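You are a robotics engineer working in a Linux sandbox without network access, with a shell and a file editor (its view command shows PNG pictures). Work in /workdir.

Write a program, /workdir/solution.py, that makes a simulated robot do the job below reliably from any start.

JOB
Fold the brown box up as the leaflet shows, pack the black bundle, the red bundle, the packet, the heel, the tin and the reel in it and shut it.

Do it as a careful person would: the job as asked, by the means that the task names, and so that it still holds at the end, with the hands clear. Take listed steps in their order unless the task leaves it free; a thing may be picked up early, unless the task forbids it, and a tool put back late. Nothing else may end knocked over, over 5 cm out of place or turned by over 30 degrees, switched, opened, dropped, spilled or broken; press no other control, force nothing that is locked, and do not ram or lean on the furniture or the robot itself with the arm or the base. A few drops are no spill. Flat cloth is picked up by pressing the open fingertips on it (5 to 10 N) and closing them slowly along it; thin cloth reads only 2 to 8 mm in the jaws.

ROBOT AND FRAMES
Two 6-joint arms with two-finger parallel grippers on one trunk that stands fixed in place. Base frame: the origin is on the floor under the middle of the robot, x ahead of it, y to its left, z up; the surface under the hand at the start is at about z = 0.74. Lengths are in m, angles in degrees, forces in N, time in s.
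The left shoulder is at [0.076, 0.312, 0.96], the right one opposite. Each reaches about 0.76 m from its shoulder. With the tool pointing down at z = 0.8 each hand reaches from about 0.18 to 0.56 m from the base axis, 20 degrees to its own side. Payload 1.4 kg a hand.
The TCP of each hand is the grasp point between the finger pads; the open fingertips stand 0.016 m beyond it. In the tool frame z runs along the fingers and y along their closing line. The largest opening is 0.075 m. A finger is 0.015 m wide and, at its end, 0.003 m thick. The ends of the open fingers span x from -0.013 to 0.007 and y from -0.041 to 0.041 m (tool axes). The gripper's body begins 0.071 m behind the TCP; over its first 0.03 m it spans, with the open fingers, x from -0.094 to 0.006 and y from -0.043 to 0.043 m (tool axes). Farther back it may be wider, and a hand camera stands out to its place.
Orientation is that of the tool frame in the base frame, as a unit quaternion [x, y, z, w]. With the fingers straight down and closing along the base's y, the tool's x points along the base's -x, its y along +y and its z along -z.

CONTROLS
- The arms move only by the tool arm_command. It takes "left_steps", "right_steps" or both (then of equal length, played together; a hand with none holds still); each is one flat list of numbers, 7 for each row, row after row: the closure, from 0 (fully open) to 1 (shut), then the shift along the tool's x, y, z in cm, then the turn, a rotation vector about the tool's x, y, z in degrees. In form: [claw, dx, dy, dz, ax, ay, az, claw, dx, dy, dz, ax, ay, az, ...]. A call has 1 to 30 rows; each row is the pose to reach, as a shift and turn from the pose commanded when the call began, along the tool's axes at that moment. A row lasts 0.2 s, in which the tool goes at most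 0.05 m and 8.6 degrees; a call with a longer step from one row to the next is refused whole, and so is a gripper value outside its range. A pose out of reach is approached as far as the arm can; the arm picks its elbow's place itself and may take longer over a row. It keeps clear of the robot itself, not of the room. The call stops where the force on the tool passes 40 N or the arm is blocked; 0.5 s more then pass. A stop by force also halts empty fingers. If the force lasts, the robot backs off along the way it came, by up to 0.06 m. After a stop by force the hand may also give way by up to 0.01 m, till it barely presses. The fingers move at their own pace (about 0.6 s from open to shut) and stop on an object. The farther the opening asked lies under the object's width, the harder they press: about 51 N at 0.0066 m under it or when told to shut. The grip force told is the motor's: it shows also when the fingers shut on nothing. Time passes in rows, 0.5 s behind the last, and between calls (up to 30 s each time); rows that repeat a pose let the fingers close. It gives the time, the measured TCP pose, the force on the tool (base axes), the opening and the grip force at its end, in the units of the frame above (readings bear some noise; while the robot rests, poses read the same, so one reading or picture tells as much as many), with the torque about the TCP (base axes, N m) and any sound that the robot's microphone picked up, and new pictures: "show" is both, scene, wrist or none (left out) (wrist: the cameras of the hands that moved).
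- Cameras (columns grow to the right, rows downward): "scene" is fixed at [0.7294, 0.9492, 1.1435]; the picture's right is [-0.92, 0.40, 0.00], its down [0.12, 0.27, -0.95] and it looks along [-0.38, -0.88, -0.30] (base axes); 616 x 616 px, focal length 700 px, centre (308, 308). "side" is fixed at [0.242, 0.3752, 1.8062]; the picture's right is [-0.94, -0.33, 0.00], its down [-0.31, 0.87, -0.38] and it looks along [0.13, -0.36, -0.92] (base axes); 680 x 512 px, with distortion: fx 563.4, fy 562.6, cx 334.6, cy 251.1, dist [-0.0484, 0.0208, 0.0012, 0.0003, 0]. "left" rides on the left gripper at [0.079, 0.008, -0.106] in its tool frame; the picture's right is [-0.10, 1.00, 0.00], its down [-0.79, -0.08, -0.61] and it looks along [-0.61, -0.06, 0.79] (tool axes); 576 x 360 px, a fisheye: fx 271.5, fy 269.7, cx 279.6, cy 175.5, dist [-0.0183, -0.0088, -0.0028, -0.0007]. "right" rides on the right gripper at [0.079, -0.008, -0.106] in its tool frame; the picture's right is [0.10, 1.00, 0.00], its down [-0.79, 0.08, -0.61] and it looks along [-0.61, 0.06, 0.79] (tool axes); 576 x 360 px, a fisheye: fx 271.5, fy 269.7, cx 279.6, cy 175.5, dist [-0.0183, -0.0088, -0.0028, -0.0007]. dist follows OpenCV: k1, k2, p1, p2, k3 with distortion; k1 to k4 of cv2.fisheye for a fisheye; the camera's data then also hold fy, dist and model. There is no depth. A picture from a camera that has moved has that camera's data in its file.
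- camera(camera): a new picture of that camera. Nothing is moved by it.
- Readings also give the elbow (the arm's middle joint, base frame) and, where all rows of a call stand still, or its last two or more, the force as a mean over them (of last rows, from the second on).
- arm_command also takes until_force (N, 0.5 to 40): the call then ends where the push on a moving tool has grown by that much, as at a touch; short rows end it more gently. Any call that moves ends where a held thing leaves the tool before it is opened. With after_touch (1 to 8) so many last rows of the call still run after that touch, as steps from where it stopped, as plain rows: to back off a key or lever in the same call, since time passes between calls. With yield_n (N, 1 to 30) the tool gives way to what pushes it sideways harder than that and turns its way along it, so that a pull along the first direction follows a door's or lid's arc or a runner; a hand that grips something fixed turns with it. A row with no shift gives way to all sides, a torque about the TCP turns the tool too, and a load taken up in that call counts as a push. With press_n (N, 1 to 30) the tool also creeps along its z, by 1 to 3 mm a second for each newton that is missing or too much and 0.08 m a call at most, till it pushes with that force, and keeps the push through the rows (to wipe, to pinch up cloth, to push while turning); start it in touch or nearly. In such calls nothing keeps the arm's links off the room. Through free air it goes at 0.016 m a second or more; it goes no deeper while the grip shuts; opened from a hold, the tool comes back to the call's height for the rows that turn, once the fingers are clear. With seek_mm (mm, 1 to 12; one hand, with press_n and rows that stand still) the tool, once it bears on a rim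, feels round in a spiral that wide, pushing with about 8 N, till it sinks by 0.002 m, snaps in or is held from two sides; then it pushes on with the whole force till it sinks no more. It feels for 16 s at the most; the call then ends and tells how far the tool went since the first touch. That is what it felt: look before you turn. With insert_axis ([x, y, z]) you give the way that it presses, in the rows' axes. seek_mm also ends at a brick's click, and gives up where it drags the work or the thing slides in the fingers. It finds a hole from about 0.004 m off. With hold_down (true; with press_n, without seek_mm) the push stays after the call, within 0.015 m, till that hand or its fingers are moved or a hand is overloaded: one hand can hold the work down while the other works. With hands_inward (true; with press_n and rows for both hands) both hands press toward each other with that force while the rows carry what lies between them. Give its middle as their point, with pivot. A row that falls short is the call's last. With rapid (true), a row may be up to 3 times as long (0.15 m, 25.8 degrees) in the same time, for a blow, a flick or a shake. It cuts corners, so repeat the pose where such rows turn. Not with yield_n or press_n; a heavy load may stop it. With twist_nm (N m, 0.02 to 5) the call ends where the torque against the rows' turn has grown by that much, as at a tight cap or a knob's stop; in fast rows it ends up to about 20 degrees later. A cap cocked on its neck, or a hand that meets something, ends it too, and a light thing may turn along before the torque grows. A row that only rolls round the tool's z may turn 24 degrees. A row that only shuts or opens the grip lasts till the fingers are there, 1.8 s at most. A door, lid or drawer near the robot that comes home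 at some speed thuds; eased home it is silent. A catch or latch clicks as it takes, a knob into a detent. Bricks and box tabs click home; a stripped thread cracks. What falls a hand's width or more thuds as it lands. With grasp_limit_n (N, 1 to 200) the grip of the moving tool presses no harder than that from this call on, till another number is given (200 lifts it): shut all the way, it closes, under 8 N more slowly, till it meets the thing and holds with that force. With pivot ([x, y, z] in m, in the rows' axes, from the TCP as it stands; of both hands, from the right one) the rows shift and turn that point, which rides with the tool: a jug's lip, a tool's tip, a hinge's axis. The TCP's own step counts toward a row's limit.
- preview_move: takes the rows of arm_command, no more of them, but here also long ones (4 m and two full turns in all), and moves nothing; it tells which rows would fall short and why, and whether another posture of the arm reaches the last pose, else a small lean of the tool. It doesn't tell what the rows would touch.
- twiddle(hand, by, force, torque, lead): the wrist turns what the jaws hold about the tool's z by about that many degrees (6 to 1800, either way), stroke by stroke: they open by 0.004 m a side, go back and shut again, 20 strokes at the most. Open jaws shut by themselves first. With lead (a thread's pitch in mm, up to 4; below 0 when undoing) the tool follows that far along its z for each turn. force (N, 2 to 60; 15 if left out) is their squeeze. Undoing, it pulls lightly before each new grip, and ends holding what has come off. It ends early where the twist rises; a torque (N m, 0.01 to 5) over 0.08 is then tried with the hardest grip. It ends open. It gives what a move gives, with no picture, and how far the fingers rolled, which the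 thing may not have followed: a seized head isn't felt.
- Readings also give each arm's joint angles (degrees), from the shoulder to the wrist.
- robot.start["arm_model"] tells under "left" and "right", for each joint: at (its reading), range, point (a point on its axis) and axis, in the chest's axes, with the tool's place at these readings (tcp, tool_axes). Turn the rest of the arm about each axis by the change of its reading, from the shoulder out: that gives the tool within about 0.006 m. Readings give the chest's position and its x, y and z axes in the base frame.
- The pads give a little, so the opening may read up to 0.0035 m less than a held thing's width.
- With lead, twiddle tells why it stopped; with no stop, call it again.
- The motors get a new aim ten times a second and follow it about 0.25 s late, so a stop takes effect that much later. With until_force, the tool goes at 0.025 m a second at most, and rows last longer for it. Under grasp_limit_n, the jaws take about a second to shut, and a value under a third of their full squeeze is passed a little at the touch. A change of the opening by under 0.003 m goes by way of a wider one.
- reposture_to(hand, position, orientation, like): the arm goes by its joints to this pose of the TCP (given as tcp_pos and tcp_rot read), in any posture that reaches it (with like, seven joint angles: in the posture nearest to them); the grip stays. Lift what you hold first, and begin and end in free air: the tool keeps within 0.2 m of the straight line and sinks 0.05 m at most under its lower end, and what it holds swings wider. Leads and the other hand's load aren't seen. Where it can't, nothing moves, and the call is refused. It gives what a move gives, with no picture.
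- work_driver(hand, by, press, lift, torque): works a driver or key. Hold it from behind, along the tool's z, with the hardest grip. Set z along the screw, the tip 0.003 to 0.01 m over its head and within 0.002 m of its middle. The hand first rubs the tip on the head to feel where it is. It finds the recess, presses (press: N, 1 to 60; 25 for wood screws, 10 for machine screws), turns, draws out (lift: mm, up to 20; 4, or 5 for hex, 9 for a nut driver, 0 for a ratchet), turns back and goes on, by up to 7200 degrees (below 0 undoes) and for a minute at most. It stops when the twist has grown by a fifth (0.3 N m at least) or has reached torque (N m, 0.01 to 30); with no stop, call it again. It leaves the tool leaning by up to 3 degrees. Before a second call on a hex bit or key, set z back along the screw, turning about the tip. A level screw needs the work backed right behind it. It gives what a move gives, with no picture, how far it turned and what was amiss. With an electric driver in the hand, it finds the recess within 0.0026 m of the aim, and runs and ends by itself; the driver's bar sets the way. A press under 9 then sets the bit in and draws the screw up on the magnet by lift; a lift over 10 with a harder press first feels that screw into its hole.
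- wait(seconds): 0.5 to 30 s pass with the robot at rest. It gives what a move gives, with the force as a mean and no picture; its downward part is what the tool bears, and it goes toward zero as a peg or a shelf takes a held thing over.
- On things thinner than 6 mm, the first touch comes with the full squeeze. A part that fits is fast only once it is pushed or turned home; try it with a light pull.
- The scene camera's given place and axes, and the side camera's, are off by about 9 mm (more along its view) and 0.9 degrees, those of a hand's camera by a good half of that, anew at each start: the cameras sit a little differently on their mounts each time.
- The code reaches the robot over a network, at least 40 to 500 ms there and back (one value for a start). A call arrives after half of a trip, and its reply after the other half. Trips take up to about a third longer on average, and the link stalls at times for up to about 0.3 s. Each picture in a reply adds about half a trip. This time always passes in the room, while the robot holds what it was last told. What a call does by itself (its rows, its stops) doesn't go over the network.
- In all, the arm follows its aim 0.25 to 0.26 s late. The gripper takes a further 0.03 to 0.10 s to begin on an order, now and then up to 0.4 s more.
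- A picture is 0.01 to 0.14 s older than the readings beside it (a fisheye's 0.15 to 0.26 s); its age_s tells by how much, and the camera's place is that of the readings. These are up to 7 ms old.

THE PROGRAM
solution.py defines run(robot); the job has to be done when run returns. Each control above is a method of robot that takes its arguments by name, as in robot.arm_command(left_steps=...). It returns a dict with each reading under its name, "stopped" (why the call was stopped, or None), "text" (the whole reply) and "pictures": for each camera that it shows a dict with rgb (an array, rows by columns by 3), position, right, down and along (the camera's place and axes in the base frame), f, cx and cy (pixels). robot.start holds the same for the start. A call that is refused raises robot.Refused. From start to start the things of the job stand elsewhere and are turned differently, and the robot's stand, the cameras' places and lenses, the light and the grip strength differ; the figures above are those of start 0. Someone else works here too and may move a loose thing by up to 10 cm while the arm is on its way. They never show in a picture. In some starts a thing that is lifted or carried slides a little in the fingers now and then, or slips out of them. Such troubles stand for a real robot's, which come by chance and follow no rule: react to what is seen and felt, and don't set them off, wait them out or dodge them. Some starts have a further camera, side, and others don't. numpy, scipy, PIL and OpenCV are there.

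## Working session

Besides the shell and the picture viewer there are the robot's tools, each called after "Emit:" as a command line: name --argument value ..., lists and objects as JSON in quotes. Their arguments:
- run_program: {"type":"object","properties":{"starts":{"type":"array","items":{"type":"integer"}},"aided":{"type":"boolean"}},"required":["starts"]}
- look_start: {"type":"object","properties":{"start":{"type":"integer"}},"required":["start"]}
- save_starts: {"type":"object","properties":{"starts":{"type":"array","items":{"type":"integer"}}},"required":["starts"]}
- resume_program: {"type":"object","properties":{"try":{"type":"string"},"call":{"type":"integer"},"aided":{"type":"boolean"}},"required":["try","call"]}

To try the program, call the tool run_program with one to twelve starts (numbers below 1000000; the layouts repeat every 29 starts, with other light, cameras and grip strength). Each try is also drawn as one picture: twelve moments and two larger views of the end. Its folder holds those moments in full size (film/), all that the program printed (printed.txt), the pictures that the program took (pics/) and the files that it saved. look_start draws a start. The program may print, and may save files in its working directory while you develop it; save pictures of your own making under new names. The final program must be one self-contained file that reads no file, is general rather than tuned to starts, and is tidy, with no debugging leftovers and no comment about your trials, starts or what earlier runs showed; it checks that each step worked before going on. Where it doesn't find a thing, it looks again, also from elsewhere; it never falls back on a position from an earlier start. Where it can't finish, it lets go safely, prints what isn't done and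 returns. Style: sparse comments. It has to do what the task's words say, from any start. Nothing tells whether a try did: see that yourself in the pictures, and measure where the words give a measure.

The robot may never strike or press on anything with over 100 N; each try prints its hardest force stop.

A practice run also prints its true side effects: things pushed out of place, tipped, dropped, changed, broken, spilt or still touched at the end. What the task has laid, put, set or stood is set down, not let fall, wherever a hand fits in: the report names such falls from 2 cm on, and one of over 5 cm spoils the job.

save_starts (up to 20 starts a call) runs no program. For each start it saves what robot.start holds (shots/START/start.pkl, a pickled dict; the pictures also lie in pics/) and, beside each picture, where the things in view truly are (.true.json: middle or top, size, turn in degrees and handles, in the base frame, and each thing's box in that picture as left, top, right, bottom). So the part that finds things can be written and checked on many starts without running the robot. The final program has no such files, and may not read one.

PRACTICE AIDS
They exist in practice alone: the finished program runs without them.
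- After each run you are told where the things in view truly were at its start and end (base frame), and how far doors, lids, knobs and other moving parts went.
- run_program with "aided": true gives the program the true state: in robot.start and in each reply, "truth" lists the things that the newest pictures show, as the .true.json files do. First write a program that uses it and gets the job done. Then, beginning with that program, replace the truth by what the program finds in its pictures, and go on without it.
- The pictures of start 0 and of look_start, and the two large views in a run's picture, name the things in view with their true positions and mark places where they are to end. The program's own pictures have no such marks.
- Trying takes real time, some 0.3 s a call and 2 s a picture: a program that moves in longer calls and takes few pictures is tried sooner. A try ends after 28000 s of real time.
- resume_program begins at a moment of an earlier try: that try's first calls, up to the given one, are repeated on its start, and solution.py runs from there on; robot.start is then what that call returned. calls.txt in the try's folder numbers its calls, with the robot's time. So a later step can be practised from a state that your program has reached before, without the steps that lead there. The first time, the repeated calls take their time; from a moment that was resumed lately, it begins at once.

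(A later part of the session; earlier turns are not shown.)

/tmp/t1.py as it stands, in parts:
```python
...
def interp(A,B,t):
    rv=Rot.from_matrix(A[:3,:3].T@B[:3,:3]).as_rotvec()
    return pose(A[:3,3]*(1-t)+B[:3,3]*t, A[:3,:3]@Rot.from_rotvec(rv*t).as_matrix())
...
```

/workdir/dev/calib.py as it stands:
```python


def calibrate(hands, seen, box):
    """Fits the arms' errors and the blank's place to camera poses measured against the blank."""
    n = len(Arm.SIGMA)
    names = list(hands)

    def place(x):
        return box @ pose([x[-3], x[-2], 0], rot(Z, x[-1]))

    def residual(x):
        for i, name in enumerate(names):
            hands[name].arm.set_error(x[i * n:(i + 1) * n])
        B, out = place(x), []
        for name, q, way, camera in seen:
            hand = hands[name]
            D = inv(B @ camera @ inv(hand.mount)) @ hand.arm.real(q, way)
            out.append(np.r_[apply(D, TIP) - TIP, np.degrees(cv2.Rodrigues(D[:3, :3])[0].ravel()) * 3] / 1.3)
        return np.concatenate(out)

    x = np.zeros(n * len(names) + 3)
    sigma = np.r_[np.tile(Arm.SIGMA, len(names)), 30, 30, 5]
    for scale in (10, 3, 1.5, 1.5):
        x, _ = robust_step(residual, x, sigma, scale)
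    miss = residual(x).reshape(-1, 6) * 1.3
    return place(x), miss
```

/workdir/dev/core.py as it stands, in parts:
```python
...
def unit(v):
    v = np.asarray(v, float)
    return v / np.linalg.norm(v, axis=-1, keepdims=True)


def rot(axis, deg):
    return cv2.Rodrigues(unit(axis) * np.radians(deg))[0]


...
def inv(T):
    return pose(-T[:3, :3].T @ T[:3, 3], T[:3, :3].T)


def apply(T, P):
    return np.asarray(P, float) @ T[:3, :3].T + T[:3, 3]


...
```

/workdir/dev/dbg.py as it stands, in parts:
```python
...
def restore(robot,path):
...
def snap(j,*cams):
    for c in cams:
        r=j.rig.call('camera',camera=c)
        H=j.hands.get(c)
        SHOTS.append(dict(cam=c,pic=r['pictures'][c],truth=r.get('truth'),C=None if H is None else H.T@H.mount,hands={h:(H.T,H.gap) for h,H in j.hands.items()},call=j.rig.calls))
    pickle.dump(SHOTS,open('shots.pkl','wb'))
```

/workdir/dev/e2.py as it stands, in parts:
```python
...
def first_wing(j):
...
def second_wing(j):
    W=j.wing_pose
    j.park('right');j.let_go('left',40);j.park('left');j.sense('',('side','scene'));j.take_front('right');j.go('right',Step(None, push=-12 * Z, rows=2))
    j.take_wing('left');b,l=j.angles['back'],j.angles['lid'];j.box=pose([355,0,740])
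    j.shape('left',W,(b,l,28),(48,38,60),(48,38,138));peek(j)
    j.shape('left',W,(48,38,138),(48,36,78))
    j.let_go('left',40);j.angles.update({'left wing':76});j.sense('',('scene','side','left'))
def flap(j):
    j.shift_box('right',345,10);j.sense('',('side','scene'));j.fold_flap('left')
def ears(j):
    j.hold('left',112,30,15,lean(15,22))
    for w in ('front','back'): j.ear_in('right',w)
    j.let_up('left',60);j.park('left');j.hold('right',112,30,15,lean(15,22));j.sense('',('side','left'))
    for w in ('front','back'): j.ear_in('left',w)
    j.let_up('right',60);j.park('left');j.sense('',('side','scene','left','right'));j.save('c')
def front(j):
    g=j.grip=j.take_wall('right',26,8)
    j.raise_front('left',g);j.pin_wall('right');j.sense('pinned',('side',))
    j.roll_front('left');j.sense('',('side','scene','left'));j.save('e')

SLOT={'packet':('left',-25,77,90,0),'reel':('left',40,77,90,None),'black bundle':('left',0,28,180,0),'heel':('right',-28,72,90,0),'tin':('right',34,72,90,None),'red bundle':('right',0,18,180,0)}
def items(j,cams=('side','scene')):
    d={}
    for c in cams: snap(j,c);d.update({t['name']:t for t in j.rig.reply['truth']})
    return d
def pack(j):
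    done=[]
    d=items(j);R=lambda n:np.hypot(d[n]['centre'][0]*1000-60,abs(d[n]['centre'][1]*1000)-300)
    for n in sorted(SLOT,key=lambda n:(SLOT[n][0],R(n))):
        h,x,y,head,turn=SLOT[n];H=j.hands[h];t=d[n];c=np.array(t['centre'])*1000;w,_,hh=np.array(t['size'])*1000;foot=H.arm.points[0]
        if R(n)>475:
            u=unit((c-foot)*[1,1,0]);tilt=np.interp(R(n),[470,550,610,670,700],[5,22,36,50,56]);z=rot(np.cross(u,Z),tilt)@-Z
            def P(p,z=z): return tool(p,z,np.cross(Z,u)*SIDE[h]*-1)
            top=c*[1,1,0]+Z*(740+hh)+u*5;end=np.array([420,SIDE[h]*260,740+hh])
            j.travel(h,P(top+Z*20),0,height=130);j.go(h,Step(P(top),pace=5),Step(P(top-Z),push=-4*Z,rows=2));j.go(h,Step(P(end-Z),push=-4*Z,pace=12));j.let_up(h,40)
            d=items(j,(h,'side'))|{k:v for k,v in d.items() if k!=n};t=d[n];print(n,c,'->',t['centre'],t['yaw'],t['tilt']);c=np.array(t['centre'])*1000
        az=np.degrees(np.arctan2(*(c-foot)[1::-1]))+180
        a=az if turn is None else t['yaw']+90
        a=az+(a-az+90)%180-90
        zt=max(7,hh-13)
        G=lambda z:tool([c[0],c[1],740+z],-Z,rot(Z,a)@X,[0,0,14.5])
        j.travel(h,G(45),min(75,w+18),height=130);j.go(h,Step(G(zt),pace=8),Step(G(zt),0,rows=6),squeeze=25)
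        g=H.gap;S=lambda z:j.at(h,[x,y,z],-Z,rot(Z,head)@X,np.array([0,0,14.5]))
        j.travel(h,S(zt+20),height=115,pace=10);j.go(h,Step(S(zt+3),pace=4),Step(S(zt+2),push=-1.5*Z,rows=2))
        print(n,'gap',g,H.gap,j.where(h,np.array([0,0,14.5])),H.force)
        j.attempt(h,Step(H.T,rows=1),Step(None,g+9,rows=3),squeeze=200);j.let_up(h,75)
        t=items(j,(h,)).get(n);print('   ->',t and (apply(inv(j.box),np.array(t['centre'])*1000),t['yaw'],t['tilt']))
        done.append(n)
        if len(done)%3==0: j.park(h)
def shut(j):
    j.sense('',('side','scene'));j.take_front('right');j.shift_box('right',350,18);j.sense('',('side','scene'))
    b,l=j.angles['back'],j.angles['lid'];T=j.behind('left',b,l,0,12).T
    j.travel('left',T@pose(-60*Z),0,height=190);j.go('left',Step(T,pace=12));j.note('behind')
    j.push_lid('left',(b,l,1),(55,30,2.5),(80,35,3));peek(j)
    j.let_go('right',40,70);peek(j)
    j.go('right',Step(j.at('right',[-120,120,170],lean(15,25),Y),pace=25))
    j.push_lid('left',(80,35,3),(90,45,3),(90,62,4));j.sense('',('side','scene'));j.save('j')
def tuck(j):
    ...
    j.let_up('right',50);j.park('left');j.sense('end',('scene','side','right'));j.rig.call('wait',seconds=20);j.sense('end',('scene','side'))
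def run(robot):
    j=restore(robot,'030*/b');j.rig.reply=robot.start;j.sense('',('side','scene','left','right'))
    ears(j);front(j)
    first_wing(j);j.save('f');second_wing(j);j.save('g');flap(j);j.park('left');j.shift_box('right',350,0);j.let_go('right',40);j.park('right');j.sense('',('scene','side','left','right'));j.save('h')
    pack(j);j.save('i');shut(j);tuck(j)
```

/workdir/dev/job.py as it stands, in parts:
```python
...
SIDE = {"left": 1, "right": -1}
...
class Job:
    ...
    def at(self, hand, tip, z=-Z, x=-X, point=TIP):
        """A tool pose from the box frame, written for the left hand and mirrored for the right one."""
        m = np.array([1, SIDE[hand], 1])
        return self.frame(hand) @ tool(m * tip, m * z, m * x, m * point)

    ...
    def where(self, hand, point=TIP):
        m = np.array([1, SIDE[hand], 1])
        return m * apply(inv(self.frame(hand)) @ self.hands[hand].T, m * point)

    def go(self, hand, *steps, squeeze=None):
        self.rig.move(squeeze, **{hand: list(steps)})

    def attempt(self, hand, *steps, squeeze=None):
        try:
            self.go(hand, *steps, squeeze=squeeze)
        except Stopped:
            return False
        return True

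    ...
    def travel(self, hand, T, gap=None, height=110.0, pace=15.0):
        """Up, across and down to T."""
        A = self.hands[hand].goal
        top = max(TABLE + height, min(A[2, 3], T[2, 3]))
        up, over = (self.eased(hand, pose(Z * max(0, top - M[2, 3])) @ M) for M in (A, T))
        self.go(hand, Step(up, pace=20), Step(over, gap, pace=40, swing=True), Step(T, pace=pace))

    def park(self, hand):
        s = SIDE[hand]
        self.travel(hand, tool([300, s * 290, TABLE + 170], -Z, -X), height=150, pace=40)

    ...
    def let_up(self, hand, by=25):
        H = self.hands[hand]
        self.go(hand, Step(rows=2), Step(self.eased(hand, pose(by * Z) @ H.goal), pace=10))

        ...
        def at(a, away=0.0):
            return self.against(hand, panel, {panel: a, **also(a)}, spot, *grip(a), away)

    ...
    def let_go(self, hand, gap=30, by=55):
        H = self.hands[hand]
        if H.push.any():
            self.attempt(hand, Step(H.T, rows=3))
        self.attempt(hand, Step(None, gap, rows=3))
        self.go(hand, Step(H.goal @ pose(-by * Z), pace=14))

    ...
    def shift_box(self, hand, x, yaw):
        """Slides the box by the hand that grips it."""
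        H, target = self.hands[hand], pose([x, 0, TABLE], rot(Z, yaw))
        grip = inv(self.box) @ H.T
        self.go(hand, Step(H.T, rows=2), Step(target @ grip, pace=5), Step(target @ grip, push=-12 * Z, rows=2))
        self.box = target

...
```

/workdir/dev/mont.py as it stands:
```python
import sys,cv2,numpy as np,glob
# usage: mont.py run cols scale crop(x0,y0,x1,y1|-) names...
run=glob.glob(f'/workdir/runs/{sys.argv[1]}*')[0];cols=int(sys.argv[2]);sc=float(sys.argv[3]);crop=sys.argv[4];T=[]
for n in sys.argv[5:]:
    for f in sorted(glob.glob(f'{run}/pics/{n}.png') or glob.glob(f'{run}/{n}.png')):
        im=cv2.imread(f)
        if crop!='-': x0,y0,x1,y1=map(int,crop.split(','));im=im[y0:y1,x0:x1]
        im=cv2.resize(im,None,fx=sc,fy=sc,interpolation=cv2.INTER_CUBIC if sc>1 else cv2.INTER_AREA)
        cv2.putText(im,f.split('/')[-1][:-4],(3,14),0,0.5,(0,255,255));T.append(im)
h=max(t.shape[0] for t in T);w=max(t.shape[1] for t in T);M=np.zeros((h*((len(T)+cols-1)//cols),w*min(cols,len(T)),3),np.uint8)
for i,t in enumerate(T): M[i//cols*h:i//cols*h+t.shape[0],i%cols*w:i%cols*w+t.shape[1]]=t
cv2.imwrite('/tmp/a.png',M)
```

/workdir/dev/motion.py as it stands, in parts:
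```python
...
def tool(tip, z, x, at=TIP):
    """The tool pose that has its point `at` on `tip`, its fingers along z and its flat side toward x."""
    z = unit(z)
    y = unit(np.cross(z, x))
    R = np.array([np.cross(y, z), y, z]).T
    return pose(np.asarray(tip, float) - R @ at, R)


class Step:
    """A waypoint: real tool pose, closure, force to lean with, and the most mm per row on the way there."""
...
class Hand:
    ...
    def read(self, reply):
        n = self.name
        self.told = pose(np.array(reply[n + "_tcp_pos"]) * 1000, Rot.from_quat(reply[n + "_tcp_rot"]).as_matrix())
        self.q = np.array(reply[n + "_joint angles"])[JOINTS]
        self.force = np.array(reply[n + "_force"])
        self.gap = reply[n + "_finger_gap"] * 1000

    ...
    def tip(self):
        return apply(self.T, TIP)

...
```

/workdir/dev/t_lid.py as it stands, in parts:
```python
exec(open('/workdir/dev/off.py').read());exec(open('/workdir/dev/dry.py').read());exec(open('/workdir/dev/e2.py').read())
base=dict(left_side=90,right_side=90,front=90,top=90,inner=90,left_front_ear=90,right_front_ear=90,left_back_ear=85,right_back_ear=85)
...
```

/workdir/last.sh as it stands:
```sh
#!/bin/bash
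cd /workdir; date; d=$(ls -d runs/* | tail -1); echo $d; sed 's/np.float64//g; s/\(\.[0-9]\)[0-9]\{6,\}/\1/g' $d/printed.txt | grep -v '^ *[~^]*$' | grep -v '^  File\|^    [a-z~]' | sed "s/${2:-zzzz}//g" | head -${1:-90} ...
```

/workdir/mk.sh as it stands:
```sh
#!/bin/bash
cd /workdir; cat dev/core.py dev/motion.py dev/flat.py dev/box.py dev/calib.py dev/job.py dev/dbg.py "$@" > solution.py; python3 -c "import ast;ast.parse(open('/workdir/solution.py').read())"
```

Emit:
resume_program --try "030_start10" --call 59 --aided true

```text
start 10: the program crashed; ended at 520 s after 205 calls; force stops 0; side effects: none; picture: runs/061_start10/film.png
truly, at the start (base frame, m): brown box middle [0.392, 0.04, 0.741], turned -90.0 degrees; black bundle middle [0.257, 0.29, 0.75], turned 21.0 degrees; brown box inside top [0.393, 0.04, 0.743], turned -90.0 degrees; red bundle middle [0.434, -0.251, 0.75], turned -116.0 degrees; packet middle [0.478, 0.25, 0.751], turned 163.0 degrees; heel middle [0.68, -0.226, 0.751], turned 73.0 degrees; tin middle [0.585, -0.205, 0.75], turned -2.0 degrees; reel middle [0.565, 0.24, 0.755], turned 147.0 degrees; yellow duster middle [0.373, -0.577, 0.74]; pink sock middle [0.64, -0.682, 0.743]; brown box left front ear middle [0.287, 0.172, 0.741], turned to -0.0 degrees (shut 90.0, open 0.0); brown box left side middle [0.392, 0.171, 0.741], turned to 0.0 degrees (shut 90.0, open 0.0)
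truly, at the end (base frame, m): brown box middle [0.346, -0.002, 0.741], turned -90.0 degrees; black bundle middle [0.34, 0.017, 0.753], turned 93.0 degrees; brown box inside top [0.348, -0.002, 0.743], turned -90.0 degrees; red bundle middle [0.425, -0.204, 0.75], turned -111.0 degrees; packet middle [0.41, 0.255, 0.751], turned 174.0 degrees; heel middle [0.68, -0.226, 0.751], turned 73.0 degrees; tin middle [0.585, -0.205, 0.75], turned -2.0 degrees; reel middle [0.389, 0.077, 0.758], turned 61.0 degrees; brown box right side middle [0.347, -0.109, 0.766], turned to 90.8 degrees (shut 90.0, open 0.0); brown box right back ear middle [0.423, -0.081, 0.766], turned to 89.3 degrees (shut 90.0, open 0.0); brown box wall top middle [0.27, -0.003, 0.791], turned to 81.3 degrees (shut 90.0, open 0.0); brown box inner wall middle [0.274, -0.003, 0.767], turned to 97.7 degrees (shut 90.0, open 0.0); brown box front wall middle [0.267, -0.003, 0.766], turned to 89.5 degrees (shut 90.0, open 0.0); brown box back wall middle [0.448, -0.002, 0.751], turned to 22.1 degrees (shut 90.0, open 0.0); brown box right lid wing middle [0.504, -0.11, 0.832], turned to 70.0 degrees (shut 90.0, open 0.0); brown box lid middle [0.515, -0.002, 0.819], turned to 31.2 degrees (shut 90.0, open 0.0)
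truly, parts that move: brown box left front ear turns from 90 (shut) to 0 (open) degrees: -0 at the start, -1 to 141 on the way, 89.6 at the end; brown box left side turns from 90 (shut) to 0 (open) degrees: 0 at the start, 0 to 91.7 on the way, 88.8 at the end; brown box front wall turns from 90 (shut) to 0 (open) degrees: 0 at the start, 0 to 90.7 on the way, 89.5 at the end; brown box back wall turns from 90 (shut) to 0 (open) degrees: 0 at the start, 0 to 34 on the way, 22.1 at the end; brown box wall top turns from 90 (shut) to 0 (open) degrees: -0 at the start, -0 to 97.4 on the way, 81.3 at the end; brown box left back ear turns from 90 (shut) to 0 (open) degrees: -1 at the start, -1 to 168.3 on the way, 87.1 at the end; brown box right side turns from 90 (shut) to 0 (open) degrees: 72.2 at the start, 60.8 to 91.5 on the way, 90.8 at the end; brown box inner wall turns from 90 (shut) to 0 (open) degrees: -0 at the start, -0 to 110.5 on the way, 97.7 at the end
walltop=81.8 innerwall=98.7 fwall=89.6 Llwing=72.7 Rlwing=70.1
#215 (45, 40, 72) [0.339, 0.002, 0.743] -80.0 1 lflap=71.6 Rside=90.9 walltop=81.8 innerwall=98.7 fwall=89.9 lid=40.3 Llwing=72.7 Rbear=89.3
#219 flap back~26 lid~29 [0.339, 0.002, 0.743] -80.0 1 Rside=90.9 walltop=81.8 innerwall=98.7 fwall=89.6 Rbear=89.3 Lfear=89.6 lflap=71.3 Llwing=72.7
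#229  back~22 lid~31 back~22 lid~32 [0.346, -0.002, 0.741] -90.0 0 Lside=88.8 Rside=90.8 Lfear=89.6 Llwing=72.7 Lbear=90.0 Rlwing=70.1 Rbear=89.3 walltop=81.3
== saved h at call 229
black bundle gap 30.700000000000003 30.700000000000003 [ 1.3 27.9  8.1] [-0.6  0.7  3.1]
   -> (array([-6., 19., 13.]), 93.0, 0)
packet gap 0.1 0.1 [-27.   74.8  10.2] [0.1 0.6 0.6]
   -> (array([151., 243.,  11.]), 163.0, 0)
reel [565. 240. 755.] -> [0.501, 0.244, 0.755] 142.0 0
reel gap 32.099999999999994 31.5 [38.6 73.1 16.9] [0.2 0.7 0.2]
   -> (array([43., 79., 18.]), 61.0, 0)
   STOP 264 ['right'] stopped in row 13 (right hand): the held thing left the tool; the commanded pose is now the measured one | ['stopped in row 13 (right hand): the held thing left the tool; the commanded pose is now the measured one']
Traceback (most recent call last):
  File "solution.py", line 1179, in run
    pack(j);j.save('i');shut(j);tuck(j)
    ~~~~^^^
  File "solution.py", line 1149, in pack
    j.travel(h,S(zt+20),height=115,pace=10);j.go(h,Step(S(zt+3),pace=4),Step(S(zt+2),push=-1.5*Z,rows=2))
    ~~~~~~~~^^^^^^^^^^^^^^^^^^^^^^^^^^^^^^^
  File "solution.py", line 623, in travel
    self.go(hand, Step(up, pace=20), Step(over, gap, pace=40, swing=True), Step(T, pace=pace))
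    ~~~~~~~^^^^^^^^^^^^^^^^^^^^^^^^^^^^^^^^^^^^^^^^^^^^^^^^^^^^^^^^^^^^^^^^^^^^^^^^^^^^^^^^^^^
  File "solution.py", line 599, in go
    self.rig.move(squeeze, **{hand: list(steps)})
    ~~~~~~~~~~~~~^^^^^^^^^^^^^^^^^^^^^^^^^^^^^^^^
  File "solution.py", line 385, in move
    self.send(rows[i:i + 30], squeeze)
    ~~~~~~~~~^^^^^^^^^^^^^^^^^^^^^^^^^
  File "solution.py", line 1075, in _send1
    try: _send0(self,rows,*a)
         ~~~~~~^^^^^^^^^^^^^^
  File "solution.py", line 409, in send
    raise Stopped(str(reply["stopped"] or short))
<run_path>.Stopped: stopped in row 13 (right hand): the held thing left the tool; the commanded pose is now the measured one
```

```bash
cd /workdir && ./last.sh 270 ' \(Lfear\|Rfear\|Rbear\|Lbear\|Rside\|Lside\|walltop\|innerwall\)=[0-9.]*' | tail -n +55
```

```text
#157 front grip 8.8 [0.36, -0.003, 0.741] -93.0 0 fwall=90.0
#161  [0.36, -0.004, 0.742] -94.0 0 fwall=90.0
   OFF 162 left 10 mm 6.6 deg [ 28.6  19.3 148.2 -17.4  48.6 -83.3] [0.8 1.3 1.4]
#166 before wing back~1 lid~-2 [0.356, -0.028, 0.779] -116.0 26 fwall=89.6 Rlwing=1.4
#167 wing grip 2.2 [0.355, -0.029, 0.78] -117.0 26 Rlwing=27.7 fwall=89.6 lid=-2.3
 true [356.6 -28.3 777.7] [ -5.6 -25.6 -25.9] planned [347.6 -32.7 783.1] [ -6.8 -27.4 -27.4]
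#170 lowered back~56 [0.343, -0.005, 0.745] -92.0 2 Rlwing=27.2 fwall=90.5 lid=6.1
#171  back~56 [0.343, -0.005, 0.745] -92.0 2 Rlwing=27.2 fwall=90.5 lid=6.1
      left off [-4.6  2.1 -2.1] [ 0.5  0.4 -0.6] F [-1.1 -0.8 19.6] tau [-0.5  6.8  4.4  1.5  1.3 -0.1]
      right off [-2.9 -4.  -0.7] [-0.4  1.1 -0.9] F [ 2.9 -2.7 -0.4] tau [ 1.2 -1.3  0.8  0.3 -0.2  0.2]
#172 (110, -22, 28) [0.341, -0.006, 0.744] -93.0 1 Rlwing=27.2 fwall=90.5 lid=6.0
#173  back~83 [0.341, -0.006, 0.744] -93.0 1 Rlwing=27.2 fwall=90.5 lid=6.0
      left off [-5.3  2.  -1.9] [ 0.5  0.1 -1.3] F [-0.8 -2.1 19.9] tau [-0.6  6.9  4.4  1.4  1.3  0.1]
      right off [-0.4 -6.8  1.8] [-0.6 -0.1 -0.7] F [ 1.5 -3.8  2.4] tau [ 1.9  0.5  2.3  0.3 -0.1  0.1]
#174 (42, 70, 28) [0.344, -0.003, 0.743] -91.0 1 Rlwing=27.8 fwall=90.5
#175  back~39 lid~71 [0.344, -0.003, 0.743] -91.0 1 Rlwing=27.8 fwall=90.5
      left off [-3.5  2.9 -2.3] [ 0.9  0.  -0.4] F [-0.8 -2.2 17.5] tau [-0.6  6.9  4.4  1.5  1.2 -0.1]
      right off [ -9.3  -4.4 -11.1] [ 0.3  3.9 -0.1] F [-2.  -3.9  2.9] tau [ 1.4  1.7  0.1 -0.6  0.3 -0.3]
#176 (48, 38, 138) [0.343, -0.003, 0.741] -92.0 0 Rlwing=135.6 fwall=90.5 lid=42.9 lflap=1.1
#177  back~40 [0.343, -0.003, 0.741] -92.0 0 Rlwing=135.6 fwall=90.5 lid=42.9 lflap=1.1
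      left off [-3.7  3.5 -3.1] [ 1.1 -0.1 -0.6] F [-0.7 -1.3 17.1] tau [-0.6  6.8  4.4  1.4  1.1 -0. ]
      right off [-4.6  4.1 -6.5] [-0.8  2.   1.5] F [-1.7  0.1 -0.9] tau [-0.6  1.  -1.5  0.3 -0.   0.6]
   OFF 178 right 22 mm 4.7 deg [ 29.7  10.4 137.  -21.3 104.9  14.6] [ 0.2 -0.3 -0.1]
#178 (48, 36, 78) [0.343, -0.004, 0.742] -93.0 0 Rlwing=77.5 fwall=90.5 lid=44.0
#183  back~34 lid~33 [0.343, -0.003, 0.741] -93.0 0 fwall=90.5 Rlwing=70.2
== saved f at call 183
#190  back~34 lid~31 back~35 lid~30 [0.343, -0.006, 0.741] -93.0 0 Rlwing=70.2
#192 front grip 8.7 [0.342, -0.006, 0.742] -94.0 0 fwall=89.6 bwall=32.5
#196 before wing back~33 lid~32 [0.342, -0.006, 0.742] -94.0 0 fwall=89.6
#197 wing grip 2.2 [0.342, -0.006, 0.742] -94.0 0 Llwing=26.9 fwall=89.6 lid=30.0 lflap=1.1
#198 (48, 38, 138) [0.342, -0.005, 0.742] -94.0 1 Llwing=139.7 fwall=89.6 lid=40.6 lflap=1.1
#199  back~46 [0.342, -0.005, 0.742] -94.0 1 Llwing=139.7 fwall=89.6 lid=40.6 lflap=1.1
      left off [ 1.5 -3.   0.9] [-0.4  0.9 -1. ] F [-1.2  3.   0. ] tau [ 0.3  2.2 -1.   0.4 -0.   0.6]
      right off [ 0.3 -2.  -2.6] [-0.5 -0.7  0.1] F [-1.3  0.3 18.1] tau [ 0.1  4.4  2.8  1.2  0.8 -0.1]
#200 (48, 36, 78) [0.341, -0.004, 0.743] -93.0 1 Llwing=78.9 fwall=89.6 lid=38.4 lflap=1.1
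#205  back~37 lid~31 [0.342, -0.004, 0.743] -93.0 1 fwall=89.6 Llwing=72.8
== saved g at call 205
#208  back~37 [0.338, 0.003, 0.743] -80.0 1 Llwing=72.7 fwall=89.6 lid=33.2 lflap=1.1
#211 before flap back~37 [0.338, 0.003, 0.743] -80.0 1 lflap=1.1 fwall=89.6 lid=33.2 Llwing=72.7
#212 flap grip 2.2 [0.338, 0.003, 0.743] -80.0 1 lflap=27.4 fwall=89.6 lid=38.2 Llwing=72.7
#213 (24, 8, 140) [0.339, 0.002, 0.742] -80.0 1 lflap=136.5 lid=26.1 fwall=89.6 Llwing=72.7 Rlwing=70.1
#214 flap back~9 [0.339, 0.002, 0.742] -80.0 1 lflap=136.5 lid=26.1 fwall=89.6 Llwing=72.7 Rlwing=70.1
#215 (45, 40, 72) [0.339, 0.002, 0.743] -80.0 1 lflap=71.6 fwall=89.9 lid=40.3 Llwing=72.7
#219 flap back~26 lid~29 [0.339, 0.002, 0.743] -80.0 1 fwall=89.6 lflap=71.3 Llwing=72.7
#229  back~22 lid~31 back~22 lid~32 [0.346, -0.002, 0.741] -90.0 0 Llwing=72.7 Rlwing=70.1
== saved h at call 229
black bundle gap 30.7 30.7 [ 1.3 27.9  8.1] [-0.6  0.7  3.1]
   -> (array([-6., 19., 13.]), 93.0, 0)
packet gap 0.1 0.1 [-27.   74.8  10.2] [0.1 0.6 0.6]
   -> (array([151., 243.,  11.]), 163.0, 0)
reel [565. 240. 755.] -> [0.501, 0.244, 0.755] 142.0 0
reel gap 32.0 31.5 [38.6 73.1 16.9] [0.2 0.7 0.2]
   -> (array([43., 79., 18.]), 61.0, 0)
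   STOP 264 ['right'] stopped in row 13 (right hand): the held thing left the tool; the commanded pose is now the measured one | ['stopped in row 13 (right hand): the held thing left the tool; the com
Traceback (most recent call last):
<run_path>.Stopped: stopped in row 13 (right hand): the held thing left the tool; the commanded pose is now the measured one
```

```bash
cd /workdir && ls runs/061_start10/pics | grep png | tail -12 | tr '\n' ' '; python3 dev/mont.py 061 3 0.9 - $(ls runs/061_start10/pics | grep png | tail -9 | sed 's/.png//' | tr '\n' ' '); tail -42 runs/061_start10/calls.txt | cut -c1-150
```

```text
252_side.png 259_scene.png 260_side.png 261_left.png 262_right.png 263_side.png 264_scene.png 271_left.png 280_left.png 287_left.png 288_side.png 296_left.png 223 413.2 s arm_command
224 414.6 s arm_command
225 419.5 s arm_command
226 419.6 s camera
227 419.9 s camera
228 420.1 s camera
229 420.4 s camera
230 420.7 s camera
231 421.0 s camera
232 425.3 s arm_command
233 429.7 s arm_command
234 435.7 s arm_command
235 437.7 s arm_command
236 439.3 s arm_command
237 442.0 s arm_command
238 442.1 s camera
239 446.6 s arm_command
240 453.1 s arm_command
241 459.8 s arm_command
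242 462.0 s arm_command
243 464.0 s arm_command
244 465.6 s arm_command
245 468.2 s arm_command
246 468.3 s camera
247 475.2 s arm_command
248 476.4 s arm_command
249 478.2 s arm_command
250 481.5 s arm_command
251 483.5 s arm_command
252 483.6 s camera
253 483.9 s camera
254 489.2 s arm_command
255 493.4 s arm_command
256 498.9 s arm_command
257 500.9 s arm_command
258 502.6 s arm_command
259 505.2 s arm_command
260 505.3 s camera
261 509.7 s arm_command
262 512.3 s arm_command
263 516.6 s arm_command
264 519.8 s arm_command
```

View /tmp/a.png

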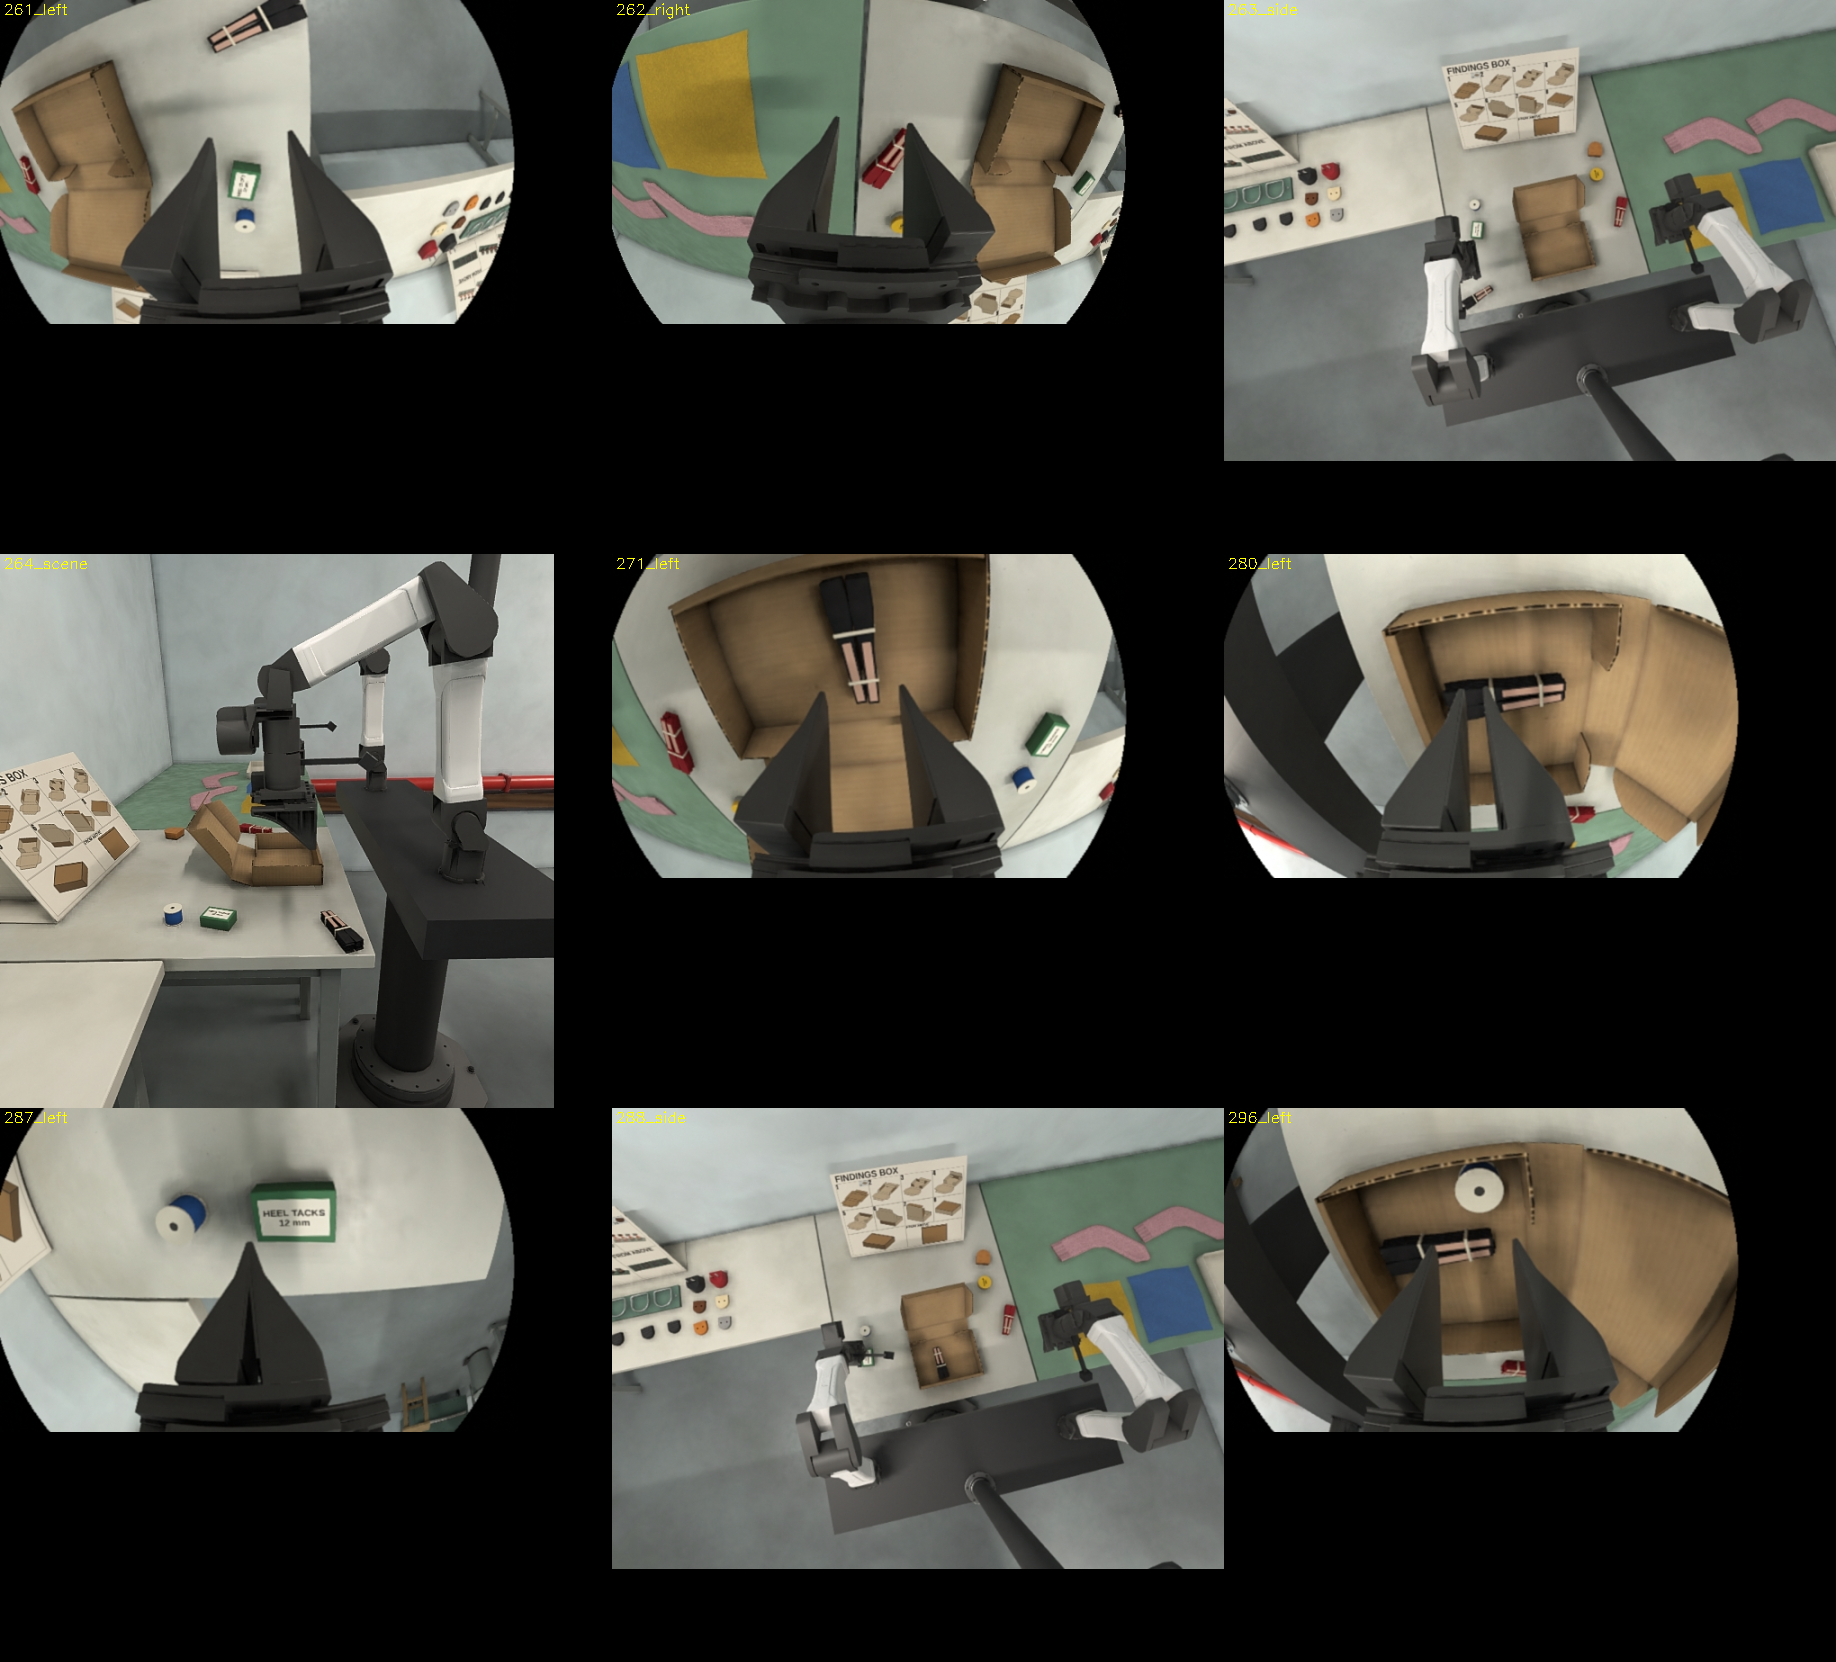

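```bash
cd /workdir && python3 - <<'E'
s=open('dev/e2.py').read()
a=s.index('def pack(j):');b=s.index('def shut(j):')
s=s[:a]+'''def pack_one(j,n):
    h,x,y,head,turn=SLOT[n];H=j.hands[h];foot=H.arm.points[0];P0=np.array([0,0,14.5])
    t=items(j,('side','scene',h))[n];c=np.array(t['centre'])*1000;w,_,hh=np.array(t['size'])*1000;R=np.hypot(*(c-foot)[:2])
    if R>475:
        u=unit((c-foot)*[1,1,0]);tilt=np.interp(R,[470,550,610,670,700],[5,22,36,50,56]);z=rot(np.cross(u,Z),tilt)@-Z
        def P(p,z=z): return tool(p,z,np.cross(Z,u)*SIDE[h]*-1)
        top=c*[1,1,0]+Z*(740+hh)+u*5;end=top-u*(R-440)
        j.travel(h,P(top+Z*20),0,height=130);j.go(h,Step(P(top),pace=5),Step(P(top-Z),push=-4*Z,rows=2));print('  drag',H.tip-top,H.force);j.go(h,Step(P(end-Z),push=-4*Z,pace=12));j.let_up(h,40)
        t=items(j,(h,'side'))[n];print(n,c,'->',t['centre'],t['yaw'],t['tilt']);return False
    az=np.degrees(np.arctan2(*(c-foot)[1::-1]))+180
    def G(z):
        a=az if turn is None else t['yaw']+90
        a=az+(a-az+90)%180-90
        return tool([t['centre'][0]*1000,t['centre'][1]*1000,740+z],-Z,rot(Z,a)@X,P0)
    j.travel(h,G(45),min(75,w+24),height=130);t=items(j,(h,))[n]
    j.go(h,Step(G(45),pace=15),Step(G(2),pace=8),Step(G(0),push=-2*Z,rows=2));z0=H.tip[2]-740
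    j.go(h,Step(G(z0+4),rows=2),Step(None,0,rows=6),squeeze=35);zt=H.tip[2]-740-z0
    g=H.gap;S=lambda z:j.at(h,[x,y,z],-Z,rot(Z,head)@X,P0);print(n,'z0',z0,'zt',zt,'gap',g)
    if g<20 or not j.attempt(h,Step(G(60),pace=10)) or H.gap<20: j.go(h,Step(None,70,rows=3));j.let_up(h,60);return False
    j.travel(h,S(zt+25),height=115,pace=10);snap(j,h);j.go(h,Step(S(zt+3),pace=4),Step(S(zt+2),push=-1.5*Z,rows=2))
    print(n,'gap',g,H.gap,j.where(h,P0),H.force)
    j.attempt(h,Step(H.T,rows=1),Step(None,g+10,rows=3),squeeze=200);j.let_up(h,75)
    t=items(j,(h,)).get(n);print('   ->',t and (apply(inv(j.box),np.array(t['centre'])*1000),t['yaw'],t['tilt']));return True
def pack(j):
    for names in (('black bundle','packet','reel'),('red bundle','tin','heel')):
        for n in names:
            for k in range(4):
                try:
                    if pack_one(j,n): break
                except Stopped: j.let_up(SLOT[n][0],40)
        j.park(SLOT[n][0])
'''+s[b:]
s=s[:s.index('def run(')]+'''def run(robot):
    j=restore(robot,'061*/h');j.rig.reply=robot.start;j.sense('',('side','scene','left','right'))
    pack(j);j.save('i');shut(j);tuck(j)
'''
open('dev/e3.py','w').write(s)
E
./mk.sh dev/e3.py
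```

```text
(no output)
```

Emit:
resume_program --try "061_start10" --call 229 --aided true

```text
start 10: the program crashed; ended at 663 s after 147 calls; force stops 0; side effects: fb box right front ear is still touched; picture: runs/062_start10/film.png
truly, at the start (base frame, m): brown box middle [0.392, 0.04, 0.741], turned -90.0 degrees; black bundle middle [0.257, 0.29, 0.75], turned 21.0 degrees; brown box inside top [0.393, 0.04, 0.743], turned -90.0 degrees; red bundle middle [0.434, -0.251, 0.75], turned -116.0 degrees; packet middle [0.478, 0.25, 0.751], turned 163.0 degrees; heel middle [0.68, -0.226, 0.751], turned 73.0 degrees; tin middle [0.585, -0.205, 0.75], turned -2.0 degrees; reel middle [0.565, 0.24, 0.755], turned 147.0 degrees; yellow duster middle [0.373, -0.577, 0.74]; pink sock middle [0.64, -0.682, 0.743]; brown box left front ear middle [0.287, 0.172, 0.741], turned to -0.0 degrees (shut 90.0, open 0.0); brown box left side middle [0.392, 0.171, 0.741], turned to 0.0 degrees (shut 90.0, open 0.0)
truly, at the end (base frame, m): brown box middle [0.397, -0.009, 0.742], turned -88.0 degrees; black bundle middle [0.396, 0.011, 0.753], turned 93.0 degrees; brown box inside top [0.398, -0.009, 0.743], turned -88.0 degrees; red bundle middle [0.4, -0.027, 0.753], turned -90.0 degrees; packet middle [0.466, 0.25, 0.751], turned 163.0 degrees; heel middle [0.371, -0.075, 0.754], turned -179.0 degrees; tin middle [0.432, -0.072, 0.753], turned 120.0 degrees; reel middle [0.438, 0.063, 0.758], turned 64.0 degrees; brown box right front ear middle [0.315, -0.099, 0.774], turned to 73.6 degrees (shut 90.0, open 0.0); brown box right side middle [0.4, -0.123, 0.765], turned to 71.7 degrees (shut 90.0, open 0.0); brown box front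 wall middle [0.293, -0.012, 0.747], turned to 12.8 degrees (shut 90.0, open 0.0); brown box inner wall middle [0.267, -0.013, 0.782], turned to 30.9 degrees (shut 90.0, open 0.0); brown box wall top middle [0.268, -0.013, 0.755], turned to 47.5 degrees (shut 90.0, open 0.0); brown box right back ear middle [0.48, -0.095, 0.773], turned to 80.2 degrees (shut 90.0, open 0.0); brown box left front ear middle [0.306, 0.075, 0.772], turned to 65.8 degrees (shut 90.0, open 0.0); brown box back wall middle [0.5, -0.006, 0.742], turned to 0.5 degrees (shut 90.0, open 0.0)
truly, parts that move: brown box left front ear turns from 90 (shut) to 0 (open) degrees: -0 at the start, -1 to 139.8 on the way, 65.8 at the end; brown box left side turns from 90 (shut) to 0 (open) degrees: 0 at the start, 0 to 91.7 on the way, 75.1 at the end; brown box front wall turns from 90 (shut) to 0 (open) degrees: 0 at the start, -0.2 to 90.7 on the way, 12.8 at the end; brown box back wall turns from 90 (shut) to 0 (open) degrees: 0 at the start, 0 to 13.1 on the way, 0.5 at the end; brown box wall top turns from 90 (shut) to 0 (open) degrees: -0 at the start, -0.1 to 97.6 on the way, 47.5 at the end; brown box left back ear turns from 90 (shut) to 0 (open) degrees: -1 at the start, -1 to 169.9 on the way, 80.4 at the end; brown box right side turns from 90 (shut) to 0 (open) degrees: 72.2 at the start, 60.9 to 91.6 on the way, 71.7 at the end; brown box inner wall turns from 90 (shut) to 0 (open) degrees: -0 at the start, -0 to 67.6 on the way, 30.9 at the end
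array([43.8, 70.8, 18. ]), 62.0, 0)
red bundle z0 -1.1654186370482194 zt 3.379053528402096 gap 32.800000000000004
red bundle gap 32.800000000000004 32.800000000000004 [ 0.8 15.3 19.1] [-0.3 -0.5  9.8]
   -> (array([  2.3, -17. ,  13. ]), -92.0, 0)
  drag [-4.3 -3.4 -2. ] [-0.6  0.9  5.6]
tin [ 549. -288.  750.] -> [0.512, -0.284, 0.75] 30.0 0
tin z0 -0.8004674068657778 zt 3.789305836461267 gap 45.900000000000006
tin gap 45.900000000000006 45.900000000000006 [35.2 70.6  3.6] [0.3 1.  5.2]
   -> (array([ 33.1, -63.4,  13. ]), 117.0, 0)
  drag [-4.7 -1.9 -3.5] [-0.9  0.3  4.1]
heel [ 665. -279.  751.] -> [0.509, -0.278, 0.751] 98.0 0
heel z0 -0.7917234240494508 zt 3.0342542101692516 gap 47.9
heel gap 47.9 47.9 [-27.2  70.1   2.3] [-0.3  0.3  4.8]
   -> (array([-27.9, -63.5,  14. ]), 178.0, 0)
== saved i at call 369
#371  [0.408, 0.007, 0.741] -91.0 0 Lfear=65.8 Lside=75.1 Rfear=79.0 Rside=72.3 Lbear=80.4 innerwall=30.9 Rbear=80.2 walltop=47.5
#373 front grip 1.9 [0.411, 0.005, 0.742] -93.0 0 Rfear=88.7 Rside=71.5 fwall=12.5 innerwall=30.9 walltop=47.5 Rbear=80.2 Lfear=65.8 bwall=0.5
#376  [0.397, -0.009, 0.742] -88.0 0 Rfear=73.6 Rside=71.6 fwall=12.8 innerwall=30.9 walltop=47.5 Rbear=80.2 Lfear=65.8 bwall=0.5
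Traceback (most recent call last):
  File "solution.py", line 1184, in run
    pack(j);j.save('i');shut(j);tuck(j)
                        ~~~~^^^
  File "solution.py", line 1165, in shut
    j.travel('left',T@pose(-60*Z),0,height=190);j.go('left',Step(T,pace=12));j.note('behind')
    ~~~~~~~~^^^^^^^^^^^^^^^^^^^^^^^^^^^^^^^^^^^
  File "solution.py", line 623, in travel
    self.go(hand, Step(up, pace=20), Step(over, gap, pace=40, swing=True), Step(T, pace=pace))
    ~~~~~~~^^^^^^^^^^^^^^^^^^^^^^^^^^^^^^^^^^^^^^^^^^^^^^^^^^^^^^^^^^^^^^^^^^^^^^^^^^^^^^^^^^^
  File "solution.py", line 599, in go
    self.rig.move(squeeze, **{hand: list(steps)})
    ~~~~~~~~~~~~~^^^^^^^^^^^^^^^^^^^^^^^^^^^^^^^^
  File "solution.py", line 373, in move
    tracks[n] += self.hands[n].rows(plan[i])
                 ~~~~~~~~~~~~~~~~~~^^^^^^^^^
  File "solution.py", line 330, in rows
    raise Failed(f"the {self.name} arm cannot reach {B[:3, 3].round()} {q.round()} {room}")
<run_path>.Failed: the left arm cannot reach [651. 126. 796.] [ 4. 80. 12. 46. 29.  9.] -99.0
```

```bash
cd /workdir && ./last.sh 270 ' \(Lfear\|Rfear\|Rbear\|Lbear\|Rside\|Lside\|innerwall\)=[0-9.]*'
```

```text
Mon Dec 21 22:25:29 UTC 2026
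runs/062_start10
restore mismatch left [-1.3 -0.9 -1.8  2.  -2.2 -1. ] ((11.9), (2.2))
#233  [0.408, 0.006, 0.741] -91.0 0 walltop=47.5
black bundle z0 1.2 zt 5.7 gap 31.3
black bundle gap 31.3 31.2 [ 2.5 24.1 10.7] [0.7 0.1 4. ]
   -> (array([ 0.7, 18. , 13. ]), 90.0, 0)
packet z0 21.4 zt 5.0 gap 0.0
packet z0 21.1 zt 4.9 gap 0.2
packet z0 21.3 zt 7.1 gap 0.0
packet z0 21.5 zt 6.8 gap 0.1
  drag [ 0.7 -1.6 -0.4] [1.4 0.5 9.2]
reel [565. 240. 755.] -> [0.514, 0.24, 0.755] 143.0 0
reel z0 1.2 zt 4.7 gap 32.4
reel gap 32.4 32.4 [40.1 72.6  7.5] [-0.7 -0.9  3.8]
   -> (array([43.8, 70.8, 18. ]), 62.0, 0)
red bundle z0 -1.1 zt 3.3 gap 32.8
red bundle gap 32.8 32.8 [ 0.8 15.3 19.1] [-0.3 -0.5  9.8]
   -> (array([  2.3, -17. ,  13. ]), -92.0, 0)
  drag [-4.3 -3.4 -2. ] [-0.6  0.9  5.6]
tin [ 549. -288.  750.] -> [0.512, -0.284, 0.75] 30.0 0
tin z0 -0.8 zt 3.7 gap 45.9
tin gap 45.9 45.9 [35.2 70.6  3.6] [0.3 1.  5.2]
   -> (array([ 33.1, -63.4,  13. ]), 117.0, 0)
  drag [-4.7 -1.9 -3.5] [-0.9  0.3  4.1]
heel [ 665. -279.  751.] -> [0.509, -0.278, 0.751] 98.0 0
heel z0 -0.7 zt 3.0 gap 47.9
heel gap 47.9 47.9 [-27.2  70.1   2.3] [-0.3  0.3  4.8]
   -> (array([-27.9, -63.5,  14. ]), 178.0, 0)
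== saved i at call 369
#371  [0.408, 0.007, 0.741] -91.0 0 walltop=47.5
#373 front grip 1.9 [0.411, 0.005, 0.742] -93.0 0 fwall=12.5 walltop=47.5 bwall=0.5
#376  [0.397, -0.009, 0.742] -88.0 0 fwall=12.8 walltop=47.5 bwall=0.5
Traceback (most recent call last):
<run_path>.Failed: the left arm cannot reach [651. 126. 796.] [ 4. 80. 12. 46. 29.  9.] -99.0
```

```bash
cd /workdir && python3 - <<'E'
s=open('dev/e3.py').read()
s=s[:s.index('def run(')]+'''def run(robot):
    j=restore(robot,'030*/b');j.rig.reply=robot.start;j.sense('',('side','scene','left','right'))
    ears(j);front(j)
    first_wing(j);j.save('f');second_wing(j);j.save('g');flap(j);j.park('left');j.shift_box('right',350,0);j.let_go('right',40);j.park('right');j.sense('',('scene','side','left','right'));j.save('h')
    pack(j);j.save('i');shut(j);tuck(j)
'''
s=s.replace("'packet':('left',-25,77,90,0)","'packet':('left',-25,76,180,90)").replace("t['yaw']+90\n","t['yaw']+90+turn\n").replace("('left',0,28,180,0)","('left',0,34,180,0)").replace("-28,72,90,0","-28,78,90,0").replace("34,72,90","34,78,90").replace("('right',0,18,180,0)","('right',0,22,180,0)")
s=s.replace("('black bundle','packet','reel')","('packet','black bundle','reel')")
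open('dev/e3.py','w').write(s)
E
./mk.sh dev/e3.py
```

```text
(no output)
```

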